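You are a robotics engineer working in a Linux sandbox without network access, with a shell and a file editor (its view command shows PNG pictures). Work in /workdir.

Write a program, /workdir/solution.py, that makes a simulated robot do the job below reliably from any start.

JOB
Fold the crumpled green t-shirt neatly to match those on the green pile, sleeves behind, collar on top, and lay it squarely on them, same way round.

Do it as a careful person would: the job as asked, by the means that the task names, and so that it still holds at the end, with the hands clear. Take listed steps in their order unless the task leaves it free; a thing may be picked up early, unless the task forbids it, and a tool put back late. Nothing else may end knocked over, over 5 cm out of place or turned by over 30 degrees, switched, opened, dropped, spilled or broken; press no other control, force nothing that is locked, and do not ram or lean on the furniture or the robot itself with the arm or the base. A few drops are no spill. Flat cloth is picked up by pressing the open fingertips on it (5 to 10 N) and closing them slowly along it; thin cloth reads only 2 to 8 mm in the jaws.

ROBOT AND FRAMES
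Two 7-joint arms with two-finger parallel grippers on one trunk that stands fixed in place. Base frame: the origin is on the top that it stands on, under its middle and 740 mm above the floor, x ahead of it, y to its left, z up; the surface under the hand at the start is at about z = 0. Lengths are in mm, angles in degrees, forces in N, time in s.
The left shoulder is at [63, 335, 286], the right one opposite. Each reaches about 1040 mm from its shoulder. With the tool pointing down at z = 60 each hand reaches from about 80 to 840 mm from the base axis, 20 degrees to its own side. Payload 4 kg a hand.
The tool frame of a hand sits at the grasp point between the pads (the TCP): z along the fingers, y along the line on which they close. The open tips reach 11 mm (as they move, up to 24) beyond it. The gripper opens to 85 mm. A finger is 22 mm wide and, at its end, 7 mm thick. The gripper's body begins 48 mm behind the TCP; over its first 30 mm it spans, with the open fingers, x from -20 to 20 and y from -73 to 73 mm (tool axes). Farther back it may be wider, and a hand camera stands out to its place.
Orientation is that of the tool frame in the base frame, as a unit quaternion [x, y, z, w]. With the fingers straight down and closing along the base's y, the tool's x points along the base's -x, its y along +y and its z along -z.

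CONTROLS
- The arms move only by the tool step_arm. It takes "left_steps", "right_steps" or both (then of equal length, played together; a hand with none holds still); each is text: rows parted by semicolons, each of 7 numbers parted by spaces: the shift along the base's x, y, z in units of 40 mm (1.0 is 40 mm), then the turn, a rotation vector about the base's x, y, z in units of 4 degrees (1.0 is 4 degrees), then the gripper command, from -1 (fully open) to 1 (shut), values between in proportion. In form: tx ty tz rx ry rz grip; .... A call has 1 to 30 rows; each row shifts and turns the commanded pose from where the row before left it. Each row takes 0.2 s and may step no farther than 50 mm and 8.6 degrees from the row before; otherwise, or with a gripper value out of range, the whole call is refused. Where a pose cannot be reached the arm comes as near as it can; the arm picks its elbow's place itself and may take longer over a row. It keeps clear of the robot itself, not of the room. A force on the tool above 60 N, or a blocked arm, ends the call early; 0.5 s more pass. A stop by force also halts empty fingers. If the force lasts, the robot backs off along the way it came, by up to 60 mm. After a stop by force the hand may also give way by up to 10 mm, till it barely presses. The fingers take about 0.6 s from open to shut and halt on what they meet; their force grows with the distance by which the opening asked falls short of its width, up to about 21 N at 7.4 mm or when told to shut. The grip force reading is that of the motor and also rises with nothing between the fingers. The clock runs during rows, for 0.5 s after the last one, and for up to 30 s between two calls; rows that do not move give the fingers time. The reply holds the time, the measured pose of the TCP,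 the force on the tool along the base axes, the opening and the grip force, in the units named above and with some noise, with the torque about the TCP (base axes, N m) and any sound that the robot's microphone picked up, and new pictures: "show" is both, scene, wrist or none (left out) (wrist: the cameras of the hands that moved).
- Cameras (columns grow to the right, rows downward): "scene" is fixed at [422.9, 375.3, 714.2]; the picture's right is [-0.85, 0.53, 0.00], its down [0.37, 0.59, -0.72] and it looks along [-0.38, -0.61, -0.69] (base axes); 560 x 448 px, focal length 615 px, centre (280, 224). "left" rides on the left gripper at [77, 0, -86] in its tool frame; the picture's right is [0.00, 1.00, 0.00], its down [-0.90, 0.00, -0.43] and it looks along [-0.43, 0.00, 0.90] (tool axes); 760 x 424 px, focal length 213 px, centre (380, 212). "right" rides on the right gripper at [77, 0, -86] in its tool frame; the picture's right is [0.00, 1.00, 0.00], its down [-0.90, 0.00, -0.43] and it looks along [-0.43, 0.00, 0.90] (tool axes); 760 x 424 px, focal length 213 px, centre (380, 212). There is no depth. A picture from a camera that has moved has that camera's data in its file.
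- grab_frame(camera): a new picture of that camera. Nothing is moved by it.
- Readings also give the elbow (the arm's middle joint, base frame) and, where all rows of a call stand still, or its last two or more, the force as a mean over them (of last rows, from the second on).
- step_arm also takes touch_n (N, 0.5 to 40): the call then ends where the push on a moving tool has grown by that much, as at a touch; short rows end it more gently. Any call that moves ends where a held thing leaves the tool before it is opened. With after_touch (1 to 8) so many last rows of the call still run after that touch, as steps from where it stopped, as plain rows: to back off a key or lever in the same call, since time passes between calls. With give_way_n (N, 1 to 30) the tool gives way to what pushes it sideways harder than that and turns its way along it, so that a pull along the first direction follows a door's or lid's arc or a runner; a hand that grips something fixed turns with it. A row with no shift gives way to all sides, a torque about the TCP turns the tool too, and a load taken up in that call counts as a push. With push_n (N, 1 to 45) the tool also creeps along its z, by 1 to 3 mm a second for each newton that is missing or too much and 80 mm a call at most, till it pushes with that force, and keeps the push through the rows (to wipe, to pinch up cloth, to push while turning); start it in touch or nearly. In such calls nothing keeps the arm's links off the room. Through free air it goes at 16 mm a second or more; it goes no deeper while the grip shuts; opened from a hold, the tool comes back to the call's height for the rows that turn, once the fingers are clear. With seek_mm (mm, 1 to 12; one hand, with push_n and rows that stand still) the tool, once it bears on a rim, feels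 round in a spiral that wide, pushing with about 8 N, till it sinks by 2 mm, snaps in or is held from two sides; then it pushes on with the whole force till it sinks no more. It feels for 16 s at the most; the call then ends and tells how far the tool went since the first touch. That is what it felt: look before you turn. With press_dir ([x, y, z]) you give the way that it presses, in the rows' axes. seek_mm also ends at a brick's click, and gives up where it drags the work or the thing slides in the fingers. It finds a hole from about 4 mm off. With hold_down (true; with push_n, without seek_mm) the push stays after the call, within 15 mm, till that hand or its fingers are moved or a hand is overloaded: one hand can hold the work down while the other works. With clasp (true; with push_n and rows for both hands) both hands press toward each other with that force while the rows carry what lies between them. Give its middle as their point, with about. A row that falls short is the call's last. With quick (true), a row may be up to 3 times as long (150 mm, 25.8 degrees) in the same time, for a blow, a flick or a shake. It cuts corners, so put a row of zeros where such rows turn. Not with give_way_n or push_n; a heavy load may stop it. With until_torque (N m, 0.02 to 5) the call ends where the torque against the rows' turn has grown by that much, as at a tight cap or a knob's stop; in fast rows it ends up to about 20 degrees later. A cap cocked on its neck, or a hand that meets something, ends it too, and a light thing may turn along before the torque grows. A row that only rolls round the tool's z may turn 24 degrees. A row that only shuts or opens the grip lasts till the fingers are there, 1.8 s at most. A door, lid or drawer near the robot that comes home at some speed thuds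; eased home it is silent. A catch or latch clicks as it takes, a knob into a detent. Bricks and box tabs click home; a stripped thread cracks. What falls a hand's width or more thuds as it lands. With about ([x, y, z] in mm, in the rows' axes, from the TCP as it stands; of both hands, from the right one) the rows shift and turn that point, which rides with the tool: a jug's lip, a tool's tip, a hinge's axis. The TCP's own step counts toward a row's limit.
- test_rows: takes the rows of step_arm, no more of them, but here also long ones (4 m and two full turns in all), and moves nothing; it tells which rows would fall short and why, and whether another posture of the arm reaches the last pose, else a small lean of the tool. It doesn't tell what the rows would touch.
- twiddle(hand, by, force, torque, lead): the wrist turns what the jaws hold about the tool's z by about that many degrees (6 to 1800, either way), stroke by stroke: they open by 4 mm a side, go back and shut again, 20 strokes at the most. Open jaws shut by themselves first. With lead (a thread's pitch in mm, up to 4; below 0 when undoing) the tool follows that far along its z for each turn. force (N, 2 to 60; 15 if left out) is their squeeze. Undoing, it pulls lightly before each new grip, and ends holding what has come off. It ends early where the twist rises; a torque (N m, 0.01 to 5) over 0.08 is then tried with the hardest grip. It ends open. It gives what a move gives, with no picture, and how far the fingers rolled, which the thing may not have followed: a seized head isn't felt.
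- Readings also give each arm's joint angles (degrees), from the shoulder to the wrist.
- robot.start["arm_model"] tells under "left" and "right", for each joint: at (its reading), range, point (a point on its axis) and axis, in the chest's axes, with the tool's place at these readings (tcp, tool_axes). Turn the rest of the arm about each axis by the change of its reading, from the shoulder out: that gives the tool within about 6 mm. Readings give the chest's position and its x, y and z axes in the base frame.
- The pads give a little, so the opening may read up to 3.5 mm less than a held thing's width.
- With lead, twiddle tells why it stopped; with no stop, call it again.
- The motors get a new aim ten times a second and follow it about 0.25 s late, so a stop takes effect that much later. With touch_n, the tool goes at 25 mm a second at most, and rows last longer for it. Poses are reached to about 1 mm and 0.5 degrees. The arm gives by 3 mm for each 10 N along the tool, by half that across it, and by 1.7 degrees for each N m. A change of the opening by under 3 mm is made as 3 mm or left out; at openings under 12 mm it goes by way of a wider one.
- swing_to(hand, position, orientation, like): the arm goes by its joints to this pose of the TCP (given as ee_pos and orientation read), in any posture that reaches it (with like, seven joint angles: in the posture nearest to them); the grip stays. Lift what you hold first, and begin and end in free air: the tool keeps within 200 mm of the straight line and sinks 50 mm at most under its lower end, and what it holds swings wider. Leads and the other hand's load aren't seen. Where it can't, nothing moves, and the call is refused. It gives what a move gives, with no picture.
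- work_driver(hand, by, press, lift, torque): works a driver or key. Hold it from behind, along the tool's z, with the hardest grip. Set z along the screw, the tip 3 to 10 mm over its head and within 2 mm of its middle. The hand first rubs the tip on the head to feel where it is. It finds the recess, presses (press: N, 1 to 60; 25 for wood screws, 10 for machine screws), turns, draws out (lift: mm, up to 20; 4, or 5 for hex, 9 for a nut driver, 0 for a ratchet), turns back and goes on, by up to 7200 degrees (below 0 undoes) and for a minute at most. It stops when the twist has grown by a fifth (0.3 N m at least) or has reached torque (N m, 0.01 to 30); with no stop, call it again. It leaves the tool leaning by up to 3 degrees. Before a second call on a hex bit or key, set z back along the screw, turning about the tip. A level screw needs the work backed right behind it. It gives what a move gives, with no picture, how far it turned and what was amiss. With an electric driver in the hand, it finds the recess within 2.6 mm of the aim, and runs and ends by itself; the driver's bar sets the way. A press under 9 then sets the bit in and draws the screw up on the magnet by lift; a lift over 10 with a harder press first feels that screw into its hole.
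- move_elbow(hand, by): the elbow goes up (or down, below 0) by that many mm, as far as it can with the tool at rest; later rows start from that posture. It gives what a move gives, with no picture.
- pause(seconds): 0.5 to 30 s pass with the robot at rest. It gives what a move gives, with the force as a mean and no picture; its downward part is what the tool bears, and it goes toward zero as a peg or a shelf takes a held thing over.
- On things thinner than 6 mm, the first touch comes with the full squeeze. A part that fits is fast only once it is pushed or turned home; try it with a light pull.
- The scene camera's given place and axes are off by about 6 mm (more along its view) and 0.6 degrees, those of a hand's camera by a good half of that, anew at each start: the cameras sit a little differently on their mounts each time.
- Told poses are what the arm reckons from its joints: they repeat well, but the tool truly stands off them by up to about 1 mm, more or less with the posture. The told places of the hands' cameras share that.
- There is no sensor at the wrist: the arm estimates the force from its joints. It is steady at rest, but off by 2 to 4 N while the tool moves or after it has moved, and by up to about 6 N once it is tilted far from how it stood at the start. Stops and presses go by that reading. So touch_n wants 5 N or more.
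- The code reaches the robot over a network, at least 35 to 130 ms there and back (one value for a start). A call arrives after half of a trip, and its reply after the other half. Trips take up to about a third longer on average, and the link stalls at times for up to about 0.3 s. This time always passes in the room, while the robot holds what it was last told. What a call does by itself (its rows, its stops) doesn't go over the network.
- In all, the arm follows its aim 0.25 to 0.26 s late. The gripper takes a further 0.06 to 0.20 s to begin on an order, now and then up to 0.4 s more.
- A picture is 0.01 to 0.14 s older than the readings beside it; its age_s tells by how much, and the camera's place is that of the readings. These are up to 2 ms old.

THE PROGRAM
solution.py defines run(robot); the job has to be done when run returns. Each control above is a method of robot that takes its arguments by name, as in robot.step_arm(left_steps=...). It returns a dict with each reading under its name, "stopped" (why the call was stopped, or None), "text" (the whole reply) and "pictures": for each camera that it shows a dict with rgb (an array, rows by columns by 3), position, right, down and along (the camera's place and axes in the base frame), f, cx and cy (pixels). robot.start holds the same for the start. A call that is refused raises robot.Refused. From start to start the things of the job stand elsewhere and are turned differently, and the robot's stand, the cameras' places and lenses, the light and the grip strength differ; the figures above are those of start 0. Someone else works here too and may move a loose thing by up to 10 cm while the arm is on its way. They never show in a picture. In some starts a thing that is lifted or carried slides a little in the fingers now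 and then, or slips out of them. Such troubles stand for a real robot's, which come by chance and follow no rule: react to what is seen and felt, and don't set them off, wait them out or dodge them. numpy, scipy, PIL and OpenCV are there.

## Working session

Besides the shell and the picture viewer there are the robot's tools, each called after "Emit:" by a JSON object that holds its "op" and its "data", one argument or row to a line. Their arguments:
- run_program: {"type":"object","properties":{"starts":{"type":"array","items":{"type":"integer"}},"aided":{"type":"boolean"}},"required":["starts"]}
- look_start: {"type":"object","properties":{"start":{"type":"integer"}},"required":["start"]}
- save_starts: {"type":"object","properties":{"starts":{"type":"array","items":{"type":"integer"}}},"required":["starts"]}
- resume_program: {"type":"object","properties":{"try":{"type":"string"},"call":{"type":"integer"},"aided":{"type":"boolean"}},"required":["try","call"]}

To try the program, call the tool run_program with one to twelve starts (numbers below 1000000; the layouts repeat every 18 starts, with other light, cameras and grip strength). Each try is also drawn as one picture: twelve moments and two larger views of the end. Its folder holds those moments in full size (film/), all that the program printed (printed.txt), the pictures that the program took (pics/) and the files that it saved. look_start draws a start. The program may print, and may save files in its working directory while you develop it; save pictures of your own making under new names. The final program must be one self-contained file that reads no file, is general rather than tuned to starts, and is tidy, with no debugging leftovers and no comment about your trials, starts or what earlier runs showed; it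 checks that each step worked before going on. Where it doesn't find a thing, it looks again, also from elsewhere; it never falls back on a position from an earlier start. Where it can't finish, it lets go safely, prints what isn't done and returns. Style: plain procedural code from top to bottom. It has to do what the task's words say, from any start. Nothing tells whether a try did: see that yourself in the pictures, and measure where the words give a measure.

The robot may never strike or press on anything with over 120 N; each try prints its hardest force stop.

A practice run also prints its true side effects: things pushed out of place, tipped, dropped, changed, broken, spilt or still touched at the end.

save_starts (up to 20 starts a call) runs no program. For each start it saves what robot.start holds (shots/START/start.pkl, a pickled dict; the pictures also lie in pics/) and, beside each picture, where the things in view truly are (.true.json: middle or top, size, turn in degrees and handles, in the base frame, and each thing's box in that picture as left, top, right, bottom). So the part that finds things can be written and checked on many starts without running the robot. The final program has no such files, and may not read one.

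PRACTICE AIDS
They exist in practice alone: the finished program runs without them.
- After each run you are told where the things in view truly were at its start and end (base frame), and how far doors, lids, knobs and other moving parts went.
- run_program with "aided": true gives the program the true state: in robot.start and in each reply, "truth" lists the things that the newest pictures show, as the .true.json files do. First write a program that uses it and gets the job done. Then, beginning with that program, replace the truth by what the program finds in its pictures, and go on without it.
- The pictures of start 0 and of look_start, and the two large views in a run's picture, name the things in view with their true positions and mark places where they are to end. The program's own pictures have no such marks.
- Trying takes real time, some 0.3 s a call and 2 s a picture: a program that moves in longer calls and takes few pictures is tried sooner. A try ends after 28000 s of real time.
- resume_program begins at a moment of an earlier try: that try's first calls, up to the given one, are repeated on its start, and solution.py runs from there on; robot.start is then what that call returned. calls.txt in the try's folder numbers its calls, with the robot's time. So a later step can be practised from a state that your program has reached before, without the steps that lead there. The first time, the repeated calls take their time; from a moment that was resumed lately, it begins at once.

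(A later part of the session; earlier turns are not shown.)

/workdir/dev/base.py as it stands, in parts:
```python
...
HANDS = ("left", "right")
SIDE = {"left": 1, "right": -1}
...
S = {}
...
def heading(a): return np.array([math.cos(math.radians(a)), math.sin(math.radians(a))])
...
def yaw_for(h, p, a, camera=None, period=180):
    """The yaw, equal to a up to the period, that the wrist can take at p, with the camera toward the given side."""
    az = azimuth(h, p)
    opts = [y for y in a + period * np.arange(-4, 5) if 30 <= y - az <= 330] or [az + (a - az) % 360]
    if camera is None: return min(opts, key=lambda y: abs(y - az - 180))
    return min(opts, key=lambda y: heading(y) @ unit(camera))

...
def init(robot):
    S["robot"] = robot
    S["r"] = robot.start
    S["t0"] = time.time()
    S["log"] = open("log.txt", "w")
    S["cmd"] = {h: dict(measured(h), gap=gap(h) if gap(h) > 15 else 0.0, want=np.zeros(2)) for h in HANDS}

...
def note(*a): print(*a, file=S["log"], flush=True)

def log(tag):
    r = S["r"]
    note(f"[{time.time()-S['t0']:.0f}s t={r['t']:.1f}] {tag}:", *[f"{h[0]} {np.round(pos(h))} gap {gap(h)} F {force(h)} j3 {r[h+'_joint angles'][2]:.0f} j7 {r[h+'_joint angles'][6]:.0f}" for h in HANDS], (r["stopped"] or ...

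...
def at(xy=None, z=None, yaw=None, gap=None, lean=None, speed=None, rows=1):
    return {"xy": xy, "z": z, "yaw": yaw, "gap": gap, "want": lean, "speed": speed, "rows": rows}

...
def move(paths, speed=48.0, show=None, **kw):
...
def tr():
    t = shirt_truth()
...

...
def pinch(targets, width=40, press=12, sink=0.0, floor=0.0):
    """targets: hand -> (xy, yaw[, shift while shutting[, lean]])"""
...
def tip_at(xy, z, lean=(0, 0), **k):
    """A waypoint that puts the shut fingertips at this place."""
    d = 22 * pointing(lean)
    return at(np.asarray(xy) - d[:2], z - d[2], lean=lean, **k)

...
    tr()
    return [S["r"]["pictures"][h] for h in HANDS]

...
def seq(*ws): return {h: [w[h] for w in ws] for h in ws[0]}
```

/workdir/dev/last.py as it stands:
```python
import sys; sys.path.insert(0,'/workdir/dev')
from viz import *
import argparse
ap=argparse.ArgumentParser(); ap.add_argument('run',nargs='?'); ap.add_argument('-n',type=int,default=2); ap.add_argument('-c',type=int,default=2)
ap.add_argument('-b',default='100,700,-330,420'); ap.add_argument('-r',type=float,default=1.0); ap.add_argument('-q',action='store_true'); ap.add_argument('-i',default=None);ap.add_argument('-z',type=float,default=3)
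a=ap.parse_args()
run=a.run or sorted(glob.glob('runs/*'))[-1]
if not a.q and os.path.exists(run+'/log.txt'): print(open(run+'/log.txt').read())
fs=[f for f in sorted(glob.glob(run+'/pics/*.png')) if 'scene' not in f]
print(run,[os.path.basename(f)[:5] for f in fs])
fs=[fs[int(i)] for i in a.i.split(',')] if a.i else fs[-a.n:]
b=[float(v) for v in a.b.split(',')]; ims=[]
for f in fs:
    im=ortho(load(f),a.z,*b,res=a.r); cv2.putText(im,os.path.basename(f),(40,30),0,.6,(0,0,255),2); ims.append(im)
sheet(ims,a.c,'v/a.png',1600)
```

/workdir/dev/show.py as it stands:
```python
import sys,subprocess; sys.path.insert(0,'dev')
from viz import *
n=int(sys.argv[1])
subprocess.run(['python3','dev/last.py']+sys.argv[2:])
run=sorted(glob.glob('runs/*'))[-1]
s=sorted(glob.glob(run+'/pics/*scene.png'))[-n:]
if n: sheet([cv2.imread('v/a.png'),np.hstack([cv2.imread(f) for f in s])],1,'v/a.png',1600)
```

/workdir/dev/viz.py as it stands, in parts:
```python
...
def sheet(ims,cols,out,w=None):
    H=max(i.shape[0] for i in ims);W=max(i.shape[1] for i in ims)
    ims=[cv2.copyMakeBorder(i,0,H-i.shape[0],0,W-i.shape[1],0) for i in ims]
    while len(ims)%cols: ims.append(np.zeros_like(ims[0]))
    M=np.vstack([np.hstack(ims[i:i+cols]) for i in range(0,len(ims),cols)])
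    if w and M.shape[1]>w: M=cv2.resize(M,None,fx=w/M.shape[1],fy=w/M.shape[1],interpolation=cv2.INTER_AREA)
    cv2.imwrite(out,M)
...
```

```bash
cd /workdir; python3 dev/show.py 0 -b 170,680,-250,320 -r 0.75
```

```text
[11s t=128.8] pressed: l [531. 182.  25.] gap 36.0 F [-0.1 -0.6  2.5] j3 -19 j7 -35 r [515. -78.  26.] gap 35.6 F [-0.1  0.   4.4] j3 -8 j7 -36 
[25s t=130.8] shut: l [532. 166.  27.] gap 3.2 F [-0.2  0.7  4.9] j3 -18 j7 -37 r [515. -62.  28.] gap 3.2 F [ 0.7 -0.8  4.6] j3 -8 j7 -37 
[46s t=133.7] down: l [626. 162.  28.] gap 3.2 F [-0.1 -0.9  1.4] j3 -20 j7 -30 r [625. -72.  28.] gap 3.2 F [ 0.2 -0.3  1.6] j3 -8 j7 -29 
   truth [[640.0, 178.0, 2.0], [630.0, -81.0, 2.0], [379.0, -192.0, 6.0], [349.0, 238.0, 17.0]] neck [275.0, 21.0, 2.0] open 0.96 top 22.0
[60s t=138.7] end: l [445. 188. 400.] gap 85.2 F [-1.6 -0.6 -0.2] j3 -28 j7 -27 r [ 444. -111.  401.] gap 85.2 F [ 0.  -0.4  0.1] j3 -13 j7 -33 

runs/011_start2 ['053_l', '053_r', '061_l', '061_r']
```

View /workdir/v/a.png

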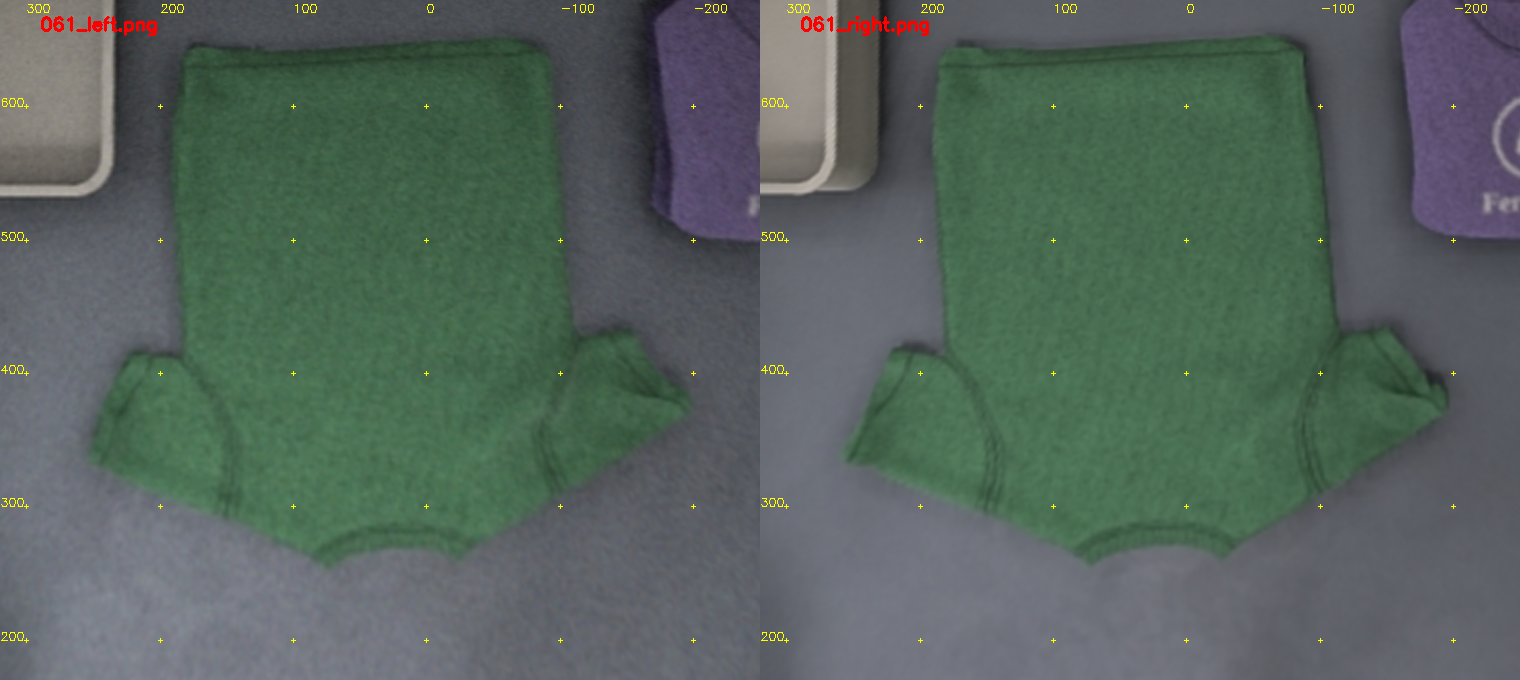

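```bash
cd /workdir; cat > dev/e9.py <<'E'
def run(robot):
    init(robot)
    X, Y = 354, 38
    o, a = np.array([259., 25.]), 3.3
    U, V = heading(a), heading(a + 90)
    P = lambda u, v: o + U * u + V * v
    F = 84 + 8
    for s, far, near in ((1, "right", "left"), (-1, "left", "right")):
        g = {far: (368, 138 - 14), near: (112, 215 - 14)}
        yaw = {far: yaw_for(far, P(g[far][0], s * g[far][1]), a, camera=-U), near: yaw_for(near, P(g[near][0], s * g[near][1]), a, camera=U)}
        note(yaw)
        pinch({h: (P(g[h][0], s * g[h][1]), yaw[h], -V * s * 16) for h in g}, width=36)
        L = 45 if s > 0 else 0
        l0 = {h: S["cmd"][h]["want"] for h in g}
        ws = []
        for t in (30, 60, 90, 120, 150, 180):
            w = {}
            for h in g:
                r = g[h][1] - 18 - F
                lean = l0[h] * (1 - t / 180) + V * s * L * t / 180 * (1 if h == far else .7)
                w[h] = tip_at(P(g[h][0], s * (F + r * math.cos(math.radians(t)))), 3 + 9 * t / 180 + (12 + 0.6 * r) * math.sin(math.radians(t)), lean)
            ws.append(w)
        move(seq(*ws), speed=25, show="wrist"); log("over"); tr()
        move({h: [at(gap=30), at(S["cmd"][h]["p"][:2] - V * s * 25, S["cmd"][h]["p"][2] + 25, speed=12), at(z=140, lean=(0, 0))] for h in HANDS})
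        overhead(X, Y)
    log("end")
E
cat dev/base.py dev/e9.py > solution.py; tail -1 runs/011_start2/calls.txt
```

```text
41 138.7 s step_arm
```

Emit:
{"op": "resume_program", "data": {
  "try": "011_start2",
  "call": 41,
  "aided": true
}}

```text
start 2: the program ran to its end; ended at 182 s after 12 calls; force stops 0; side effects: none; picture: runs/012_start2/film.png
truly, at the start (base frame, mm): green t-shirt middle [335.0, -83.0, 22.0], its own corners (two of the hem, then the upper outer ends) [[295.0, -144.0, 17.0], [288.0, -113.0, 2.0], [347.0, -110.0, 1.0], [252.0, -1.0, 1.0]], the middle of its top edge [363.0, -57.0, 4.0], 23% lying open; folded purple t-shirt middle [604.0, -246.0, 30.0], turned -89.0 degrees; folded purple t-shirt middle [610.0, -252.0, 10.0], turned -91.0 degrees; folded green t-shirt middle [334.0, -382.0, 51.0], turned -90.0 degrees; folded green t-shirt middle [329.0, -381.0, 30.0], turned -89.0 degrees; folded green t-shirt middle [335.0, -387.0, 10.0], turned -91.0 degrees; peg basket middle [625.0, 310.0, 25.0], turned -90.0 degrees
truly, at the end (base frame, mm): green t-shirt middle [454.0, 35.0, 9.0], its own corners (two of the hem, then the upper outer ends) [[647.0, 108.0, 26.0], [625.0, -28.0, 24.0], [374.0, 22.0, 22.0], [372.0, 2.0, 7.0]], the middle of its top edge [278.0, 14.0, 2.0], 52% lying open; folded purple t-shirt middle [604.0, -246.0, 30.0], turned -89.0 degrees; peg basket middle [625.0, 310.0, 25.0], turned -90.0 degrees; folded purple t-shirt middle [610.0, -252.0, 10.0], turned -91.0 degrees
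```

```bash
cd /workdir; python3 dev/last.py -b 220,680,-200,220 -i=-6,-5,-2,-1 -c 4; python3 - <<'E'
import sys; sys.path.insert(0,'dev')
from viz import *
run=sorted(glob.glob('runs/*'))[-1]
fs=[f for f in sorted(glob.glob(run+'/pics/*.png')) if 'scene' not in f]
sheet([cv2.imread('v/a.png'),np.hstack([cv2.imread(fs[i])[:330,180:580] for i in (-8,-7,-4,-3)])],1,'v/a.png')
E
```

```text
{'right': np.float64(363.3), 'left': np.float64(183.3)}
[12s t=146.3] pressed: l [359. 232.  25.] gap 36.0 F [-1.1  0.7  6.3] j3 -12 j7 -45 r [616. 170.  27.] gap 35.6 F [0.6 0.  3.3] j3 -36 j7 122 
[22s t=148.3] shut: l [361. 216.  27.] gap 3.2 F [0.  1.3 6. ] j3 -12 j7 -46 r [618. 155.  28.] gap 3.2 F [-0.9  0.3  4.6] j3 -36 j7 121 
[40s t=152.0] over: l [372.  21.  31.] gap 3.2 F [-1.1 -1.1  0.9] j3 -7 j7 -72 r [623. 109.  28.] gap 3.2 F [ 0.1 -0.8  0.6] j3 -66 j7 150 
   truth [[639.0, 135.0, 10.0], [631.0, -78.0, 2.0], [378.0, -192.0, 6.0], [365.0, 25.0, 24.0]] neck [277.0, 25.0, 2.0] open 0.76 top 32.0
   truth [[647.0, 107.0, 27.0], [630.0, -85.0, 2.0], [378.0, -194.0, 6.0], [371.0, 1.0, 12.0]] neck [277.0, 18.0, 2.0] open 0.75 top 27.0
{'left': np.float64(3.3), 'right': np.float64(183.3)}
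[66s t=168.9] pressed: l [634. -80.  26.] gap 35.6 F [-2.2  0.7  4.2] j3 -42 j7 127 r [ 385. -168.   26.] gap 35.2 F [-1.1 -0.5  9.9] j3 -10 j7 -39 
[76s t=170.8] shut: l [633. -64.  27.] gap 3.6 F [-1.6 -2.   6.3] j3 -42 j7 126 r [ 385. -152.   27.] gap 6.0 F [ 0.8 -2.7  6.7] j3 -10 j7 -40 
[91s t=173.8] over: l [631. -33.  33.] gap 3.6 F [-0.5 -0.6  0.9] j3 -42 j7 127 r [373.  31.  36.] gap 3.2 F [-0.2 -2.   6.3] j3 -12 j7 -57 
   truth [[649.0, 106.0, 26.0], [623.0, -34.0, 11.0], [372.0, 24.0, 8.0], [372.0, 6.0, 6.0]] neck [277.0, 18.0, 2.0] open 0.52 top 36.0
   truth [[647.0, 108.0, 26.0], [625.0, -28.0, 24.0], [374.0, 22.0, 22.0], [372.0, 2.0, 7.0]] neck [278.0, 14.0, 2.0] open 0.52 top 39.0
[109s t=181.7] end: l [446. 187. 398.] gap 85.2 F [-0.5 -0.5  0.1] j3 -15 j7 -24 r [ 446. -112.  399.] gap 85.2 F [ 1.2  0.6 -0.2] j3 -11 j7 -32 

runs/012_start2 ['062_l', '062_r', '068_l', '068_r', '071_l', '071_r', '076_l', '076_r', '079_l', '079_r']
```

View /workdir/v/a.png

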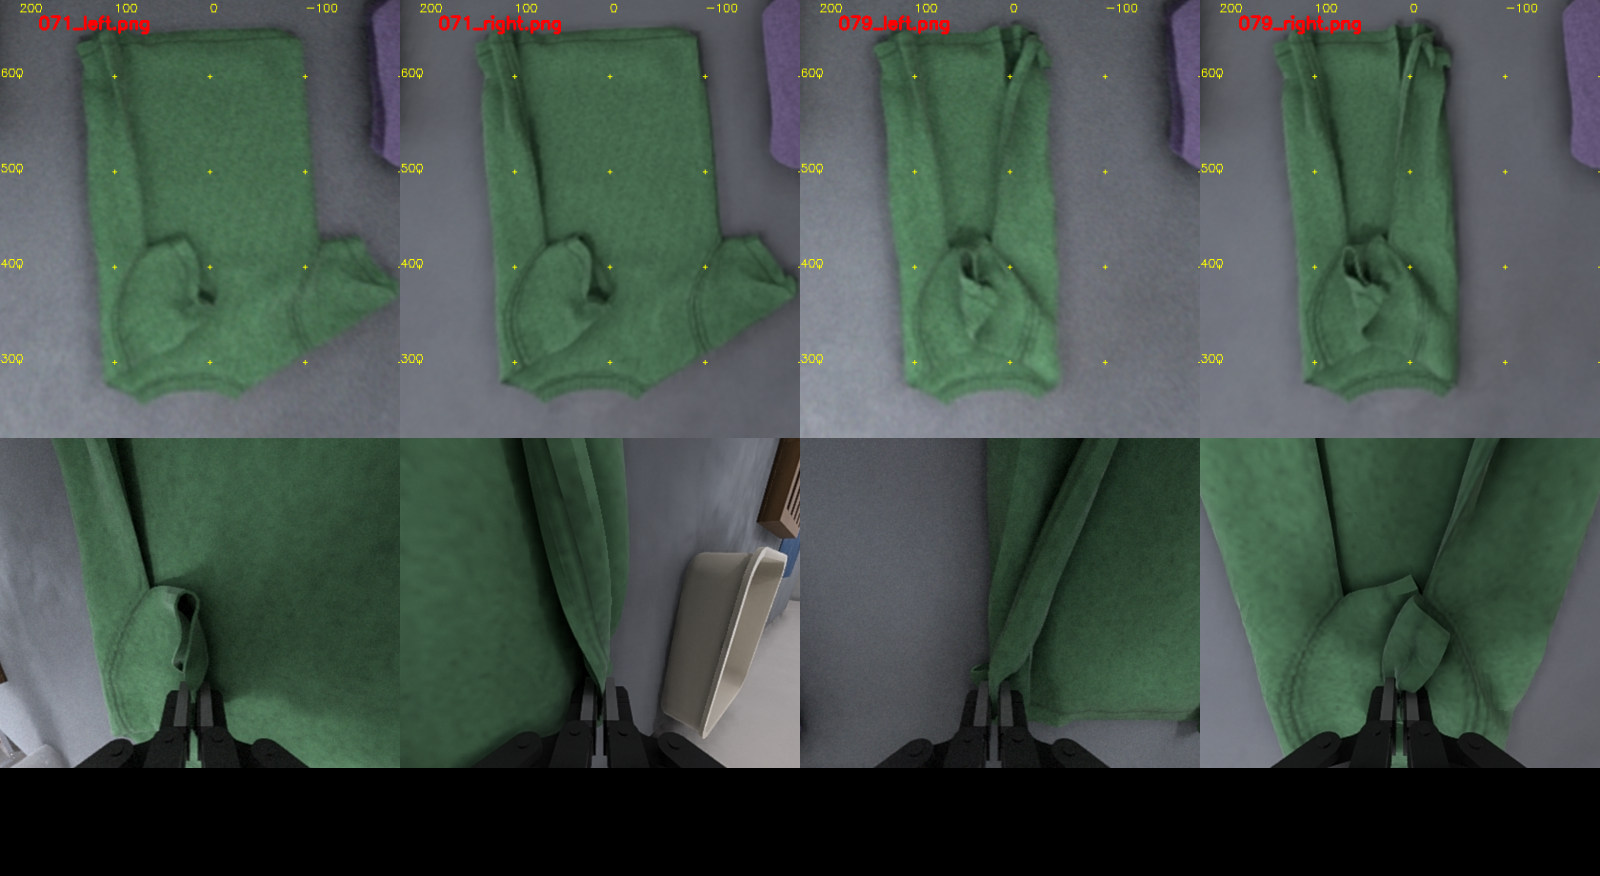

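```bash
cd /workdir; cat > dev/e10.py <<'E'
def run(robot):
    init(robot)
    X, Y = 354, 38
    o, a = np.array([257., 26.]), 3.5
    U, V = heading(a), heading(a + 90)
    P = lambda u, v: o + U * u + V * v
    F = 199 + 10
    u0 = 388 - 16
    g = {h: SIDE[h] * 64 for h in HANDS}
    yaw = {h: yaw_for(h, P(u0, g[h]), a + 90, camera=V * SIDE[h]) for h in g}
    note(yaw)
    pinch({h: (P(u0, g[h]), yaw[h], -U * 18, -V * SIDE[h] * 10) for h in g}, width=40)
    ws = []
    r = u0 - 20 - F
    for t in (20, 40, 65, 90, 115, 140, 160, 180):
        ws.append({h: tip_at(P(F + r * math.cos(math.radians(t)), g[h] + SIDE[h] * 2), 3 + 22 * t / 180 + (0.8 * r) * math.sin(math.radians(t)), -V * SIDE[h] * 10 + U * 35 * t / 180) for h in g})
    move(seq(*ws), speed=30, show="wrist"); log("over"); tr()
    move({h: [at(gap=30), at(S["cmd"][h]["p"][:2] - U * 25, S["cmd"][h]["p"][2] + 20, speed=12), at(z=160, lean=(0, 0))] for h in HANDS})
    move({"left": at((420, 300), 300, 180, 85, (0, 0)), "right": at((400, 30), 230, 180, 85, (0, 0))}, show="both"); tr()
    log("end")
E
cat dev/base.py dev/e10.py > solution.py; tail -1 runs/012_start2/calls.txt
```

```text
53 181.7 s step_arm
```

Emit:
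{"op": "resume_program", "data": {
  "try": "012_start2",
  "call": 53,
  "aided": true
}}

```text
start 2: the program ran to its end; ended at 200 s after 6 calls; force stops 0; side effects: none; picture: runs/013_start2/film.png
truly, at the start (base frame, mm): green t-shirt middle [335.0, -83.0, 22.0], its own corners (two of the hem, then the upper outer ends) [[295.0, -144.0, 17.0], [288.0, -113.0, 2.0], [347.0, -110.0, 1.0], [252.0, -1.0, 1.0]], the middle of its top edge [363.0, -57.0, 4.0], 23% lying open; folded purple t-shirt middle [604.0, -246.0, 30.0], turned -89.0 degrees; folded purple t-shirt middle [610.0, -252.0, 10.0], turned -91.0 degrees; folded green t-shirt middle [334.0, -382.0, 51.0], turned -90.0 degrees; folded green t-shirt middle [329.0, -381.0, 30.0], turned -89.0 degrees; folded green t-shirt middle [335.0, -387.0, 10.0], turned -91.0 degrees; peg basket middle [625.0, 310.0, 25.0], turned -90.0 degrees
truly, at the end (base frame, mm): green t-shirt middle [379.0, 31.0, 14.0], its own corners (two of the hem, then the upper outer ends) [[290.0, 82.0, 31.0], [310.0, -50.0, 13.0], [373.0, 24.0, 19.0], [374.0, 2.0, 7.0]], the middle of its top edge [281.0, 15.0, 2.0], 26% lying open; peg basket middle [625.0, 310.0, 25.0], turned -90.0 degrees; guest tray middle [355.0, 530.0, 13.0], turned -90.0 degrees; folded purple t-shirt middle [604.0, -246.0, 30.0], turned -89.0 degrees; folded purple t-shirt middle [610.0, -252.0, 10.0], turned -91.0 degrees
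```

```bash
cd /workdir; python3 dev/show.py 1 -b 200,520,-130,190 -r 0.6 -z 15
```

```text
{'left': np.float64(273.5), 'right': np.float64(93.5)}
[12s t=186.6] pressed: l [625. 116.  28.] gap 40.4 F [-1.   0.2  4.7] j3 2 j7 -99 r [634. -18.  29.] gap 40.8 F [-0.2 -0.8  5.8] j3 4 j7 -102 
[26s t=188.6] shut: l [608. 115.  30.] gap 6.8 F [-1.3 -0.5  6. ] j3 2 j7 -99 r [617. -20.  31.] gap 4.0 F [ 2.1 -0.3  5.1] j3 3 j7 -101 
[58s t=193.6] over: l [306.  98.  44.] gap 6.0 F [-0.3 -0.9  2.5] j3 34 j7 -130 r [315. -41.  43.] gap 3.6 F [ 1.1 -0.2 -0.3] j3 32 j7 -142 
   truth [[320.0, 94.0, 22.0], [323.0, -48.0, 28.0], [372.0, 25.0, 20.0], [374.0, 2.0, 7.0]] neck [280.0, 14.0, 2.0] open 0.26 top 51.0
   truth [[290.0, 82.0, 31.0], [310.0, -50.0, 13.0], [373.0, 24.0, 19.0], [374.0, 2.0, 7.0]] neck [281.0, 15.0, 2.0] open 0.26 top 48.0
[77s t=199.8] end: l [421. 300. 302.] gap 85.2 F [-1.8 -1.4 -1. ] j3 42 j7 4 r [401.  30. 230.] gap 85.2 F [-0.3 -0.3  0.4] j3 4 j7 -45 

runs/013_start2 ['080_l', '080_r', '085_l', '085_r', '088_l', '088_r']
```

View /workdir/v/a.png

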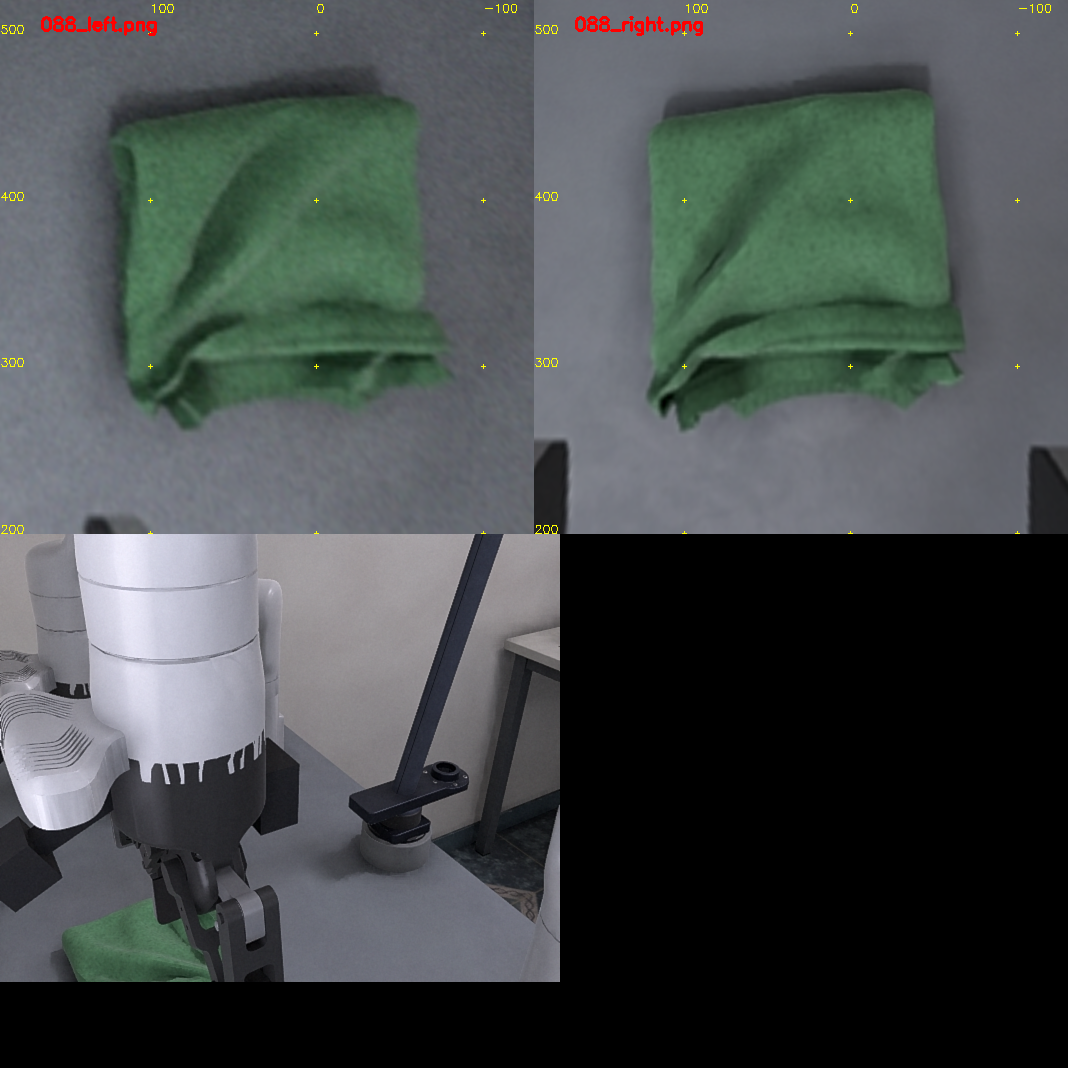

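```bash
cd /workdir && ls && ls dev runs && cat dev/base.py
```

```text
dev
pics
runs
shots
solution.py
start0
v
dev:
base.py
e1.py
e10.py
e2.py
e3.py
e4.py
e5.py
e6.py
e7.py
e8.py
e9.py
last.py
show.py
viz.py

runs:
002_start1
003_start0
004_start0
004_start15
004_start17
005_start0
005_start1
005_start2
005_start3
005_start4
005_start6
006_start2
007_start2
008_start2
009_start2
010_start2
011_start2
012_start2
013_start2
import math, time, json, pickle
import numpy as np
import cv2
from scipy import ndimage as ndi
from scipy.spatial.transform import Rotation as Rot

HANDS = ("left", "right")
SIDE = {"left": 1, "right": -1}
OTHER = {"left": "right", "right": "left"}
DOWN = Rot.from_quat([0, 1, 0, 0])
S = {}

def unit(v):
    v = np.asarray(v, float)
    return v / max(np.linalg.norm(v), 1e-9)

def heading(a): return np.array([math.cos(math.radians(a)), math.sin(math.radians(a))])
def bearing(v): return math.degrees(math.atan2(v[1], v[0]))
def wrap(a): return (a + 180) % 360 - 180

def shoulder(h): return np.array([61.0, 333.0 * SIDE[h], 286.0])

def attitude(yaw, lean=(0, 0)):
    """Fingers down, turned by yaw; lean (degrees, a level vector) swings the fingertips that way."""
    return Rot.from_rotvec(np.radians([lean[1], -lean[0], 0])) * Rot.from_euler("z", yaw, degrees=True) * DOWN

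def pointing(lean):
    a = math.radians(math.hypot(*lean))
    return np.array([*(unit(lean) * math.sin(a)), -math.cos(a)])

def arm_points(h, p, lean):
    wrist = np.asarray(p, float) - 309.5 * pointing(lean)
    w = wrist - shoulder(h)
    d = np.linalg.norm(w)
    e = math.asin(w[2] / d) - math.acos(np.clip((d * d + 314 ** 2 - 421 ** 2) / (2 * d * 314), -1, 1))
    fore = np.array([*(unit(w[:2]) * math.cos(e)), math.sin(e)])
    return wrist, wrist - 314 * fore, d, math.degrees(math.acos(fore @ pointing(lean)))

def reach_lean(h, p, lean):
    out = unit((np.asarray(p, float) - shoulder(h))[:2])
    for a in sorted(range(-50, 91), key=abs):
        _, _, d, bend = arm_points(h, p, lean + a * out)
        if 258 < d < 705 and bend < 105: return lean + a * out
    return lean

def in_reach(h, p, lean):
    _, _, d, bend = arm_points(h, p, lean)
    return 262 < d < 700 and bend < 104

def level_lean(h, xy, z, yaw, lean=0.0):
    """The lean about the closing line (it keeps both fingertips level), nearest the wanted one, with which the arm reaches."""
    for a in sorted(range(-40, 41), key=lambda a: abs(a - lean)):
        v = a * heading(yaw)
        if all(in_reach(h, np.array([*xy, z + up]) - 22 * pointing(v), v) for up in (0, 25)): return v

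def azimuth(h, p): return bearing(np.asarray(p[:2], float) - shoulder(h)[:2])

def yaw_for(h, p, a, camera=None, period=180):
    """The yaw, equal to a up to the period, that the wrist can take at p, with the camera toward the given side."""
    az = azimuth(h, p)
    opts = [y for y in a + period * np.arange(-4, 5) if 30 <= y - az <= 330] or [az + (a - az) % 360]
    if camera is None: return min(opts, key=lambda y: abs(y - az - 180))
    return min(opts, key=lambda y: heading(y) @ unit(camera))

def measured(h):
    R = ori(h); z = R.apply([0, 0, 1.0])
    lean = unit(z[:2]) * math.degrees(math.acos(np.clip(-z[2], -1, 1)))
    yaw = bearing((attitude(0, lean).inv() * R).apply([1.0, 0, 0]) * [1, -1, 1])
    guess = azimuth(h, pos(h)) + 180 - SIDE[h] * S["r"][h + "_joint angles"][6]
    return {"p": pos(h), "yaw": guess + wrap(yaw - guess), "lean": lean}

def init(robot):
    S["robot"] = robot
    S["r"] = robot.start
    S["t0"] = time.time()
    S["log"] = open("log.txt", "w")
    S["cmd"] = {h: dict(measured(h), gap=gap(h) if gap(h) > 15 else 0.0, want=np.zeros(2)) for h in HANDS}

def pos(h): return np.array(S["r"][h + "_ee_pos"], float)
def ori(h): return Rot.from_quat(S["r"][h + "_orientation"])
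def gap(h): return S["r"][h + "_finger_gap"]
def force(h): return np.array(S["r"][h + "_wrist_force"], float)
def opening(mm): return float(np.clip(1 - mm / 42.5, -1, 1))

def note(*a): print(*a, file=S["log"], flush=True)

def log(tag):
    r = S["r"]
    note(f"[{time.time()-S['t0']:.0f}s t={r['t']:.1f}] {tag}:", *[f"{h[0]} {np.round(pos(h))} gap {gap(h)} F {force(h)} j3 {r[h+'_joint angles'][2]:.0f} j7 {r[h+'_joint angles'][6]:.0f}" for h in HANDS], (r["stopped"] or "")[:70])

def extra():
    return [l for l in S["r"]["text"].split("\n") if not l.startswith(("t:", "left_", "right_", "chest", "pictures", "left joints allow", "right joints allow"))]

def at(xy=None, z=None, yaw=None, gap=None, lean=None, speed=None, rows=1):
    return {"xy": xy, "z": z, "yaw": yaw, "gap": gap, "want": lean, "speed": speed, "rows": rows}

def plan(paths, speed):
    cur = {h: dict(S["cmd"][h]) for h in paths}
    rows = {h: [] for h in paths}
    for k in range(max(len(p) for p in paths.values())):
        nxt, n = {}, 1
        for h, path in paths.items():
            w = path[k] if k < len(path) else at()
            c = cur[h]
            e = {key: c[key] if w[key] is None else w[key] for key in ("yaw", "gap", "want")}
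            e["want"] = np.array(e["want"], float)
            e["p"] = np.array([*(c["p"][:2] if w["xy"] is None else w["xy"][:2]), c["p"][2] if w["z"] is None else w["z"]], float)
            e["off"] = c["lean"] - reach_lean(h, c["p"], c["want"])
            nxt[h] = e
            n = max(n, w["rows"], math.ceil(np.linalg.norm(e["p"] - c["p"]) / (w["speed"] or speed) - 1e-6))
        while True:
            part, end = {}, {}
            for h, e in nxt.items():
                c = last = cur[h]
                part[h] = []
                for t in np.arange(1, n + 1) / n:
                    q = {key: c[key] + (e[key] - c[key]) * t for key in ("p", "yaw", "gap", "want")}
                    q["lean"] = reach_lean(h, q["p"], q["want"]) + e["off"] * (1 - t)
                    turn = np.degrees((attitude(q["yaw"], q["lean"]) * attitude(last["yaw"], last["lean"]).inv()).as_rotvec())
                    part[h].append([*((q["p"] - last["p"]) / 40), *(turn / 4), opening(q["gap"])])
                    last = q
                end[h] = last
            worst = max(np.linalg.norm(r[3:6]) * 4 / 8.4 for v in part.values() for r in v)
            if worst <= 1 or n > 90: break
            n = max(n + 1, math.ceil(n * min(worst, 3)))
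        for h in paths: rows[h] += part[h]
        cur = end
    return rows, cur

def move(paths, speed=48.0, show=None, **kw):
    paths = {h: p if isinstance(p, list) else [p] for h, p in paths.items()}
    rows, end = plan(paths, speed)
    n = len(next(iter(rows.values())))
    good = True
    for i in range(0, n, 30):
        args = {h + "_steps": "; ".join(" ".join(f"{x:.5f}" for x in row) for row in v[i:i + 30]) for h, v in rows.items()}
        if show and i + 30 >= n: args["show"] = show
        S["r"] = S["robot"].step_arm(**args, **kw)
        if S["r"]["stopped"] or "out of reach" in S["r"]["text"]:
            good = False
            break
    for h in paths:
        S["cmd"][h] = end[h]
        if not good: S["cmd"][h].update(measured(h))
    if (not good and "touch_n" not in kw) or (good and max(np.linalg.norm(end[h]["p"] - pos(h)) for h in paths) > 10):
        note("MISSED", {h: (np.round(end[h]["p"]), np.round(pos(h)), S["r"][h + "_joint angles"]) for h in paths}, extra())
        print("MISSED at", S["r"]["t"])
    return good

def shirt_truth(r=None):
    t = (r or S["r"]).get("truth")
    for o in t or []:
        if o["name"] == "green t-shirt": return o

def tr():
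    t = shirt_truth()
    if t: note("   truth", t["own_corners"], "neck", t["neck"], "open", t["lies_open"], "top", t["top_z"])

def ray_hit(p, u, v, z=0.0):
    d = np.asarray(p["along"]) + np.asarray(p["right"]) * (u - p["cx"]) / p["f"] + np.asarray(p["down"]) * (v - p["cy"]) / p["f"]
    o = np.asarray(p["position"])
    return o + d * (z - o[2]) / d[2]

def project(p, P):
    d = np.asarray(P, float) - np.asarray(p["position"])
    w = np.maximum(d @ np.asarray(p["along"]), 1e-3)
    return p["cx"] + p["f"] * (d @ np.asarray(p["right"])) / w, p["cy"] + p["f"] * (d @ np.asarray(p["down"])) / w

RES = 2.0
XS, YS = np.arange(40, 760, RES), np.arange(-800, 640, RES)
GX, GY = np.meshgrid(XS, YS, indexing="ij")
FINGERS = [np.array([(0, 424), (60, 424), (160, 300), (230, 285), (282, 238), (314, 238), (314, 345), (446, 345), (446, 238), (478, 238), (530, 285), (600, 300), (700, 424)])]

def top_view(p, z=3.0):
    u, v = project(p, np.dstack([GX, GY, np.full_like(GX, z)]))
    u, v = (u - .5).astype(np.float32), (v - .5).astype(np.float32)
    ok = np.full(p["rgb"].shape[:2], 1, np.uint8)
    cv2.fillPoly(ok, FINGERS, 0)
    return cv2.remap(p["rgb"], u, v, cv2.INTER_LINEAR), cv2.remap(ok, u, v, cv2.INTER_NEAREST) > 0

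def is_green(rgb):
    f = cv2.GaussianBlur(rgb.astype(np.float32), (0, 0), .7) + 3
    return f[..., 1] > 1.13 * np.maximum(f[..., 0], f[..., 2])

def shirt_mask(pics, ymin):
    votes = np.ones(GX.shape, bool); seen = np.zeros(GX.shape, bool)
    for p in pics:
        rgb, ok = top_view(p)
        votes &= is_green(rgb) | ~ok
        seen |= ok
    m = ndi.binary_opening(votes & seen & (GY > ymin), iterations=1)
    lab, n = ndi.label(m)
    k = 1 + np.argmax(ndi.sum(m, lab, range(1, n + 1)))
    return ndi.binary_fill_holes(lab == k)

def tip_reach(width):
    return 24.5 - 57 * (0.9956 - math.sqrt(1 - (width / 114 - 0.094) ** 2))

def touch_height(h, width):
    """Height of the TCP at which the lower fingertip meets the table, in the hand's present attitude."""
    c = S["cmd"][h]
    x, y, z = attitude(c["yaw"], c["lean"]).as_matrix()[2]
    return -z * tip_reach(width) + 11 * abs(x) + (width / 2 + 5) * abs(y)

def pinch(targets, width=40, press=12, sink=0.0, floor=0.0):
    """targets: hand -> (xy, yaw[, shift while shutting[, lean]])"""
    aim, shift, want = {}, {}, {}
    for h, t in targets.items():
        shift[h] = np.array(t[2], float) if len(t) > 2 else np.zeros(2)
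        lean = want[h] = level_lean(h, t[0], floor, t[1], np.dot(t[3], heading(t[1])) if len(t) > 3 else 0)
        aim[h] = np.asarray(t[0]) - 20 * pointing(lean)[:2]
    move({h: [at(aim[h], floor + 130, t[1], width, want[h]), at(z=floor + 45)] for h, t in targets.items()})
    left = list(targets)
    while left:
        if move({h: at(z=floor + touch_height(h, width) - sink) for h in left}, speed=5, touch_n=press): break
        left = [h for h in left if f"({h} hand)" not in (S["r"]["stopped"] or f"({h} hand)")]
    log("pressed")
    rise = {h: touch_height(h, 4) - touch_height(h, width) for h in targets}
    move({h: [at(aim[h] + shift[h], S["cmd"][h]["p"][2] + rise[h], yaw=S["cmd"][h]["yaw"] + 2, gap=0, rows=4), at(yaw=S["cmd"][h]["yaw"], rows=3)] for h in targets})
    log("shut")
    return all(gap(h) > 1.2 for h in targets)

def tip_at(xy, z, lean=(0, 0), **k):
    """A waypoint that puts the shut fingertips at this place."""
    d = 22 * pointing(lean)
    return at(np.asarray(xy) - d[:2], z - d[2], lean=lean, **k)

def let_go(hands, width=30, z=130):
    move({h: [at(gap=width), at(z=max(z, S["cmd"][h]["p"][2] + 60), speed=30)] for h in hands})

def overhead(X, Y, z=400):
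    move({"left": at((X + 90, Y + 150), z, yaw_for("left", (X, Y + 150), 180, period=360), 85, (0, 0)),
          "right": at((X + 90, Y - 150), z, yaw_for("right", (X, Y - 150), 180, period=360), 85, (0, 0))}, show="wrist")
    tr()
    return [S["r"]["pictures"][h] for h in HANDS]

def pair(c, a, w):
    """a: bearing from the right hand to the left"""
    return {h: np.array(c, float) + SIDE[h] * w / 2 * heading(a) for h in HANDS}

def seq(*ws): return {h: [w[h] for w in ws] for h in ws[0]}
```

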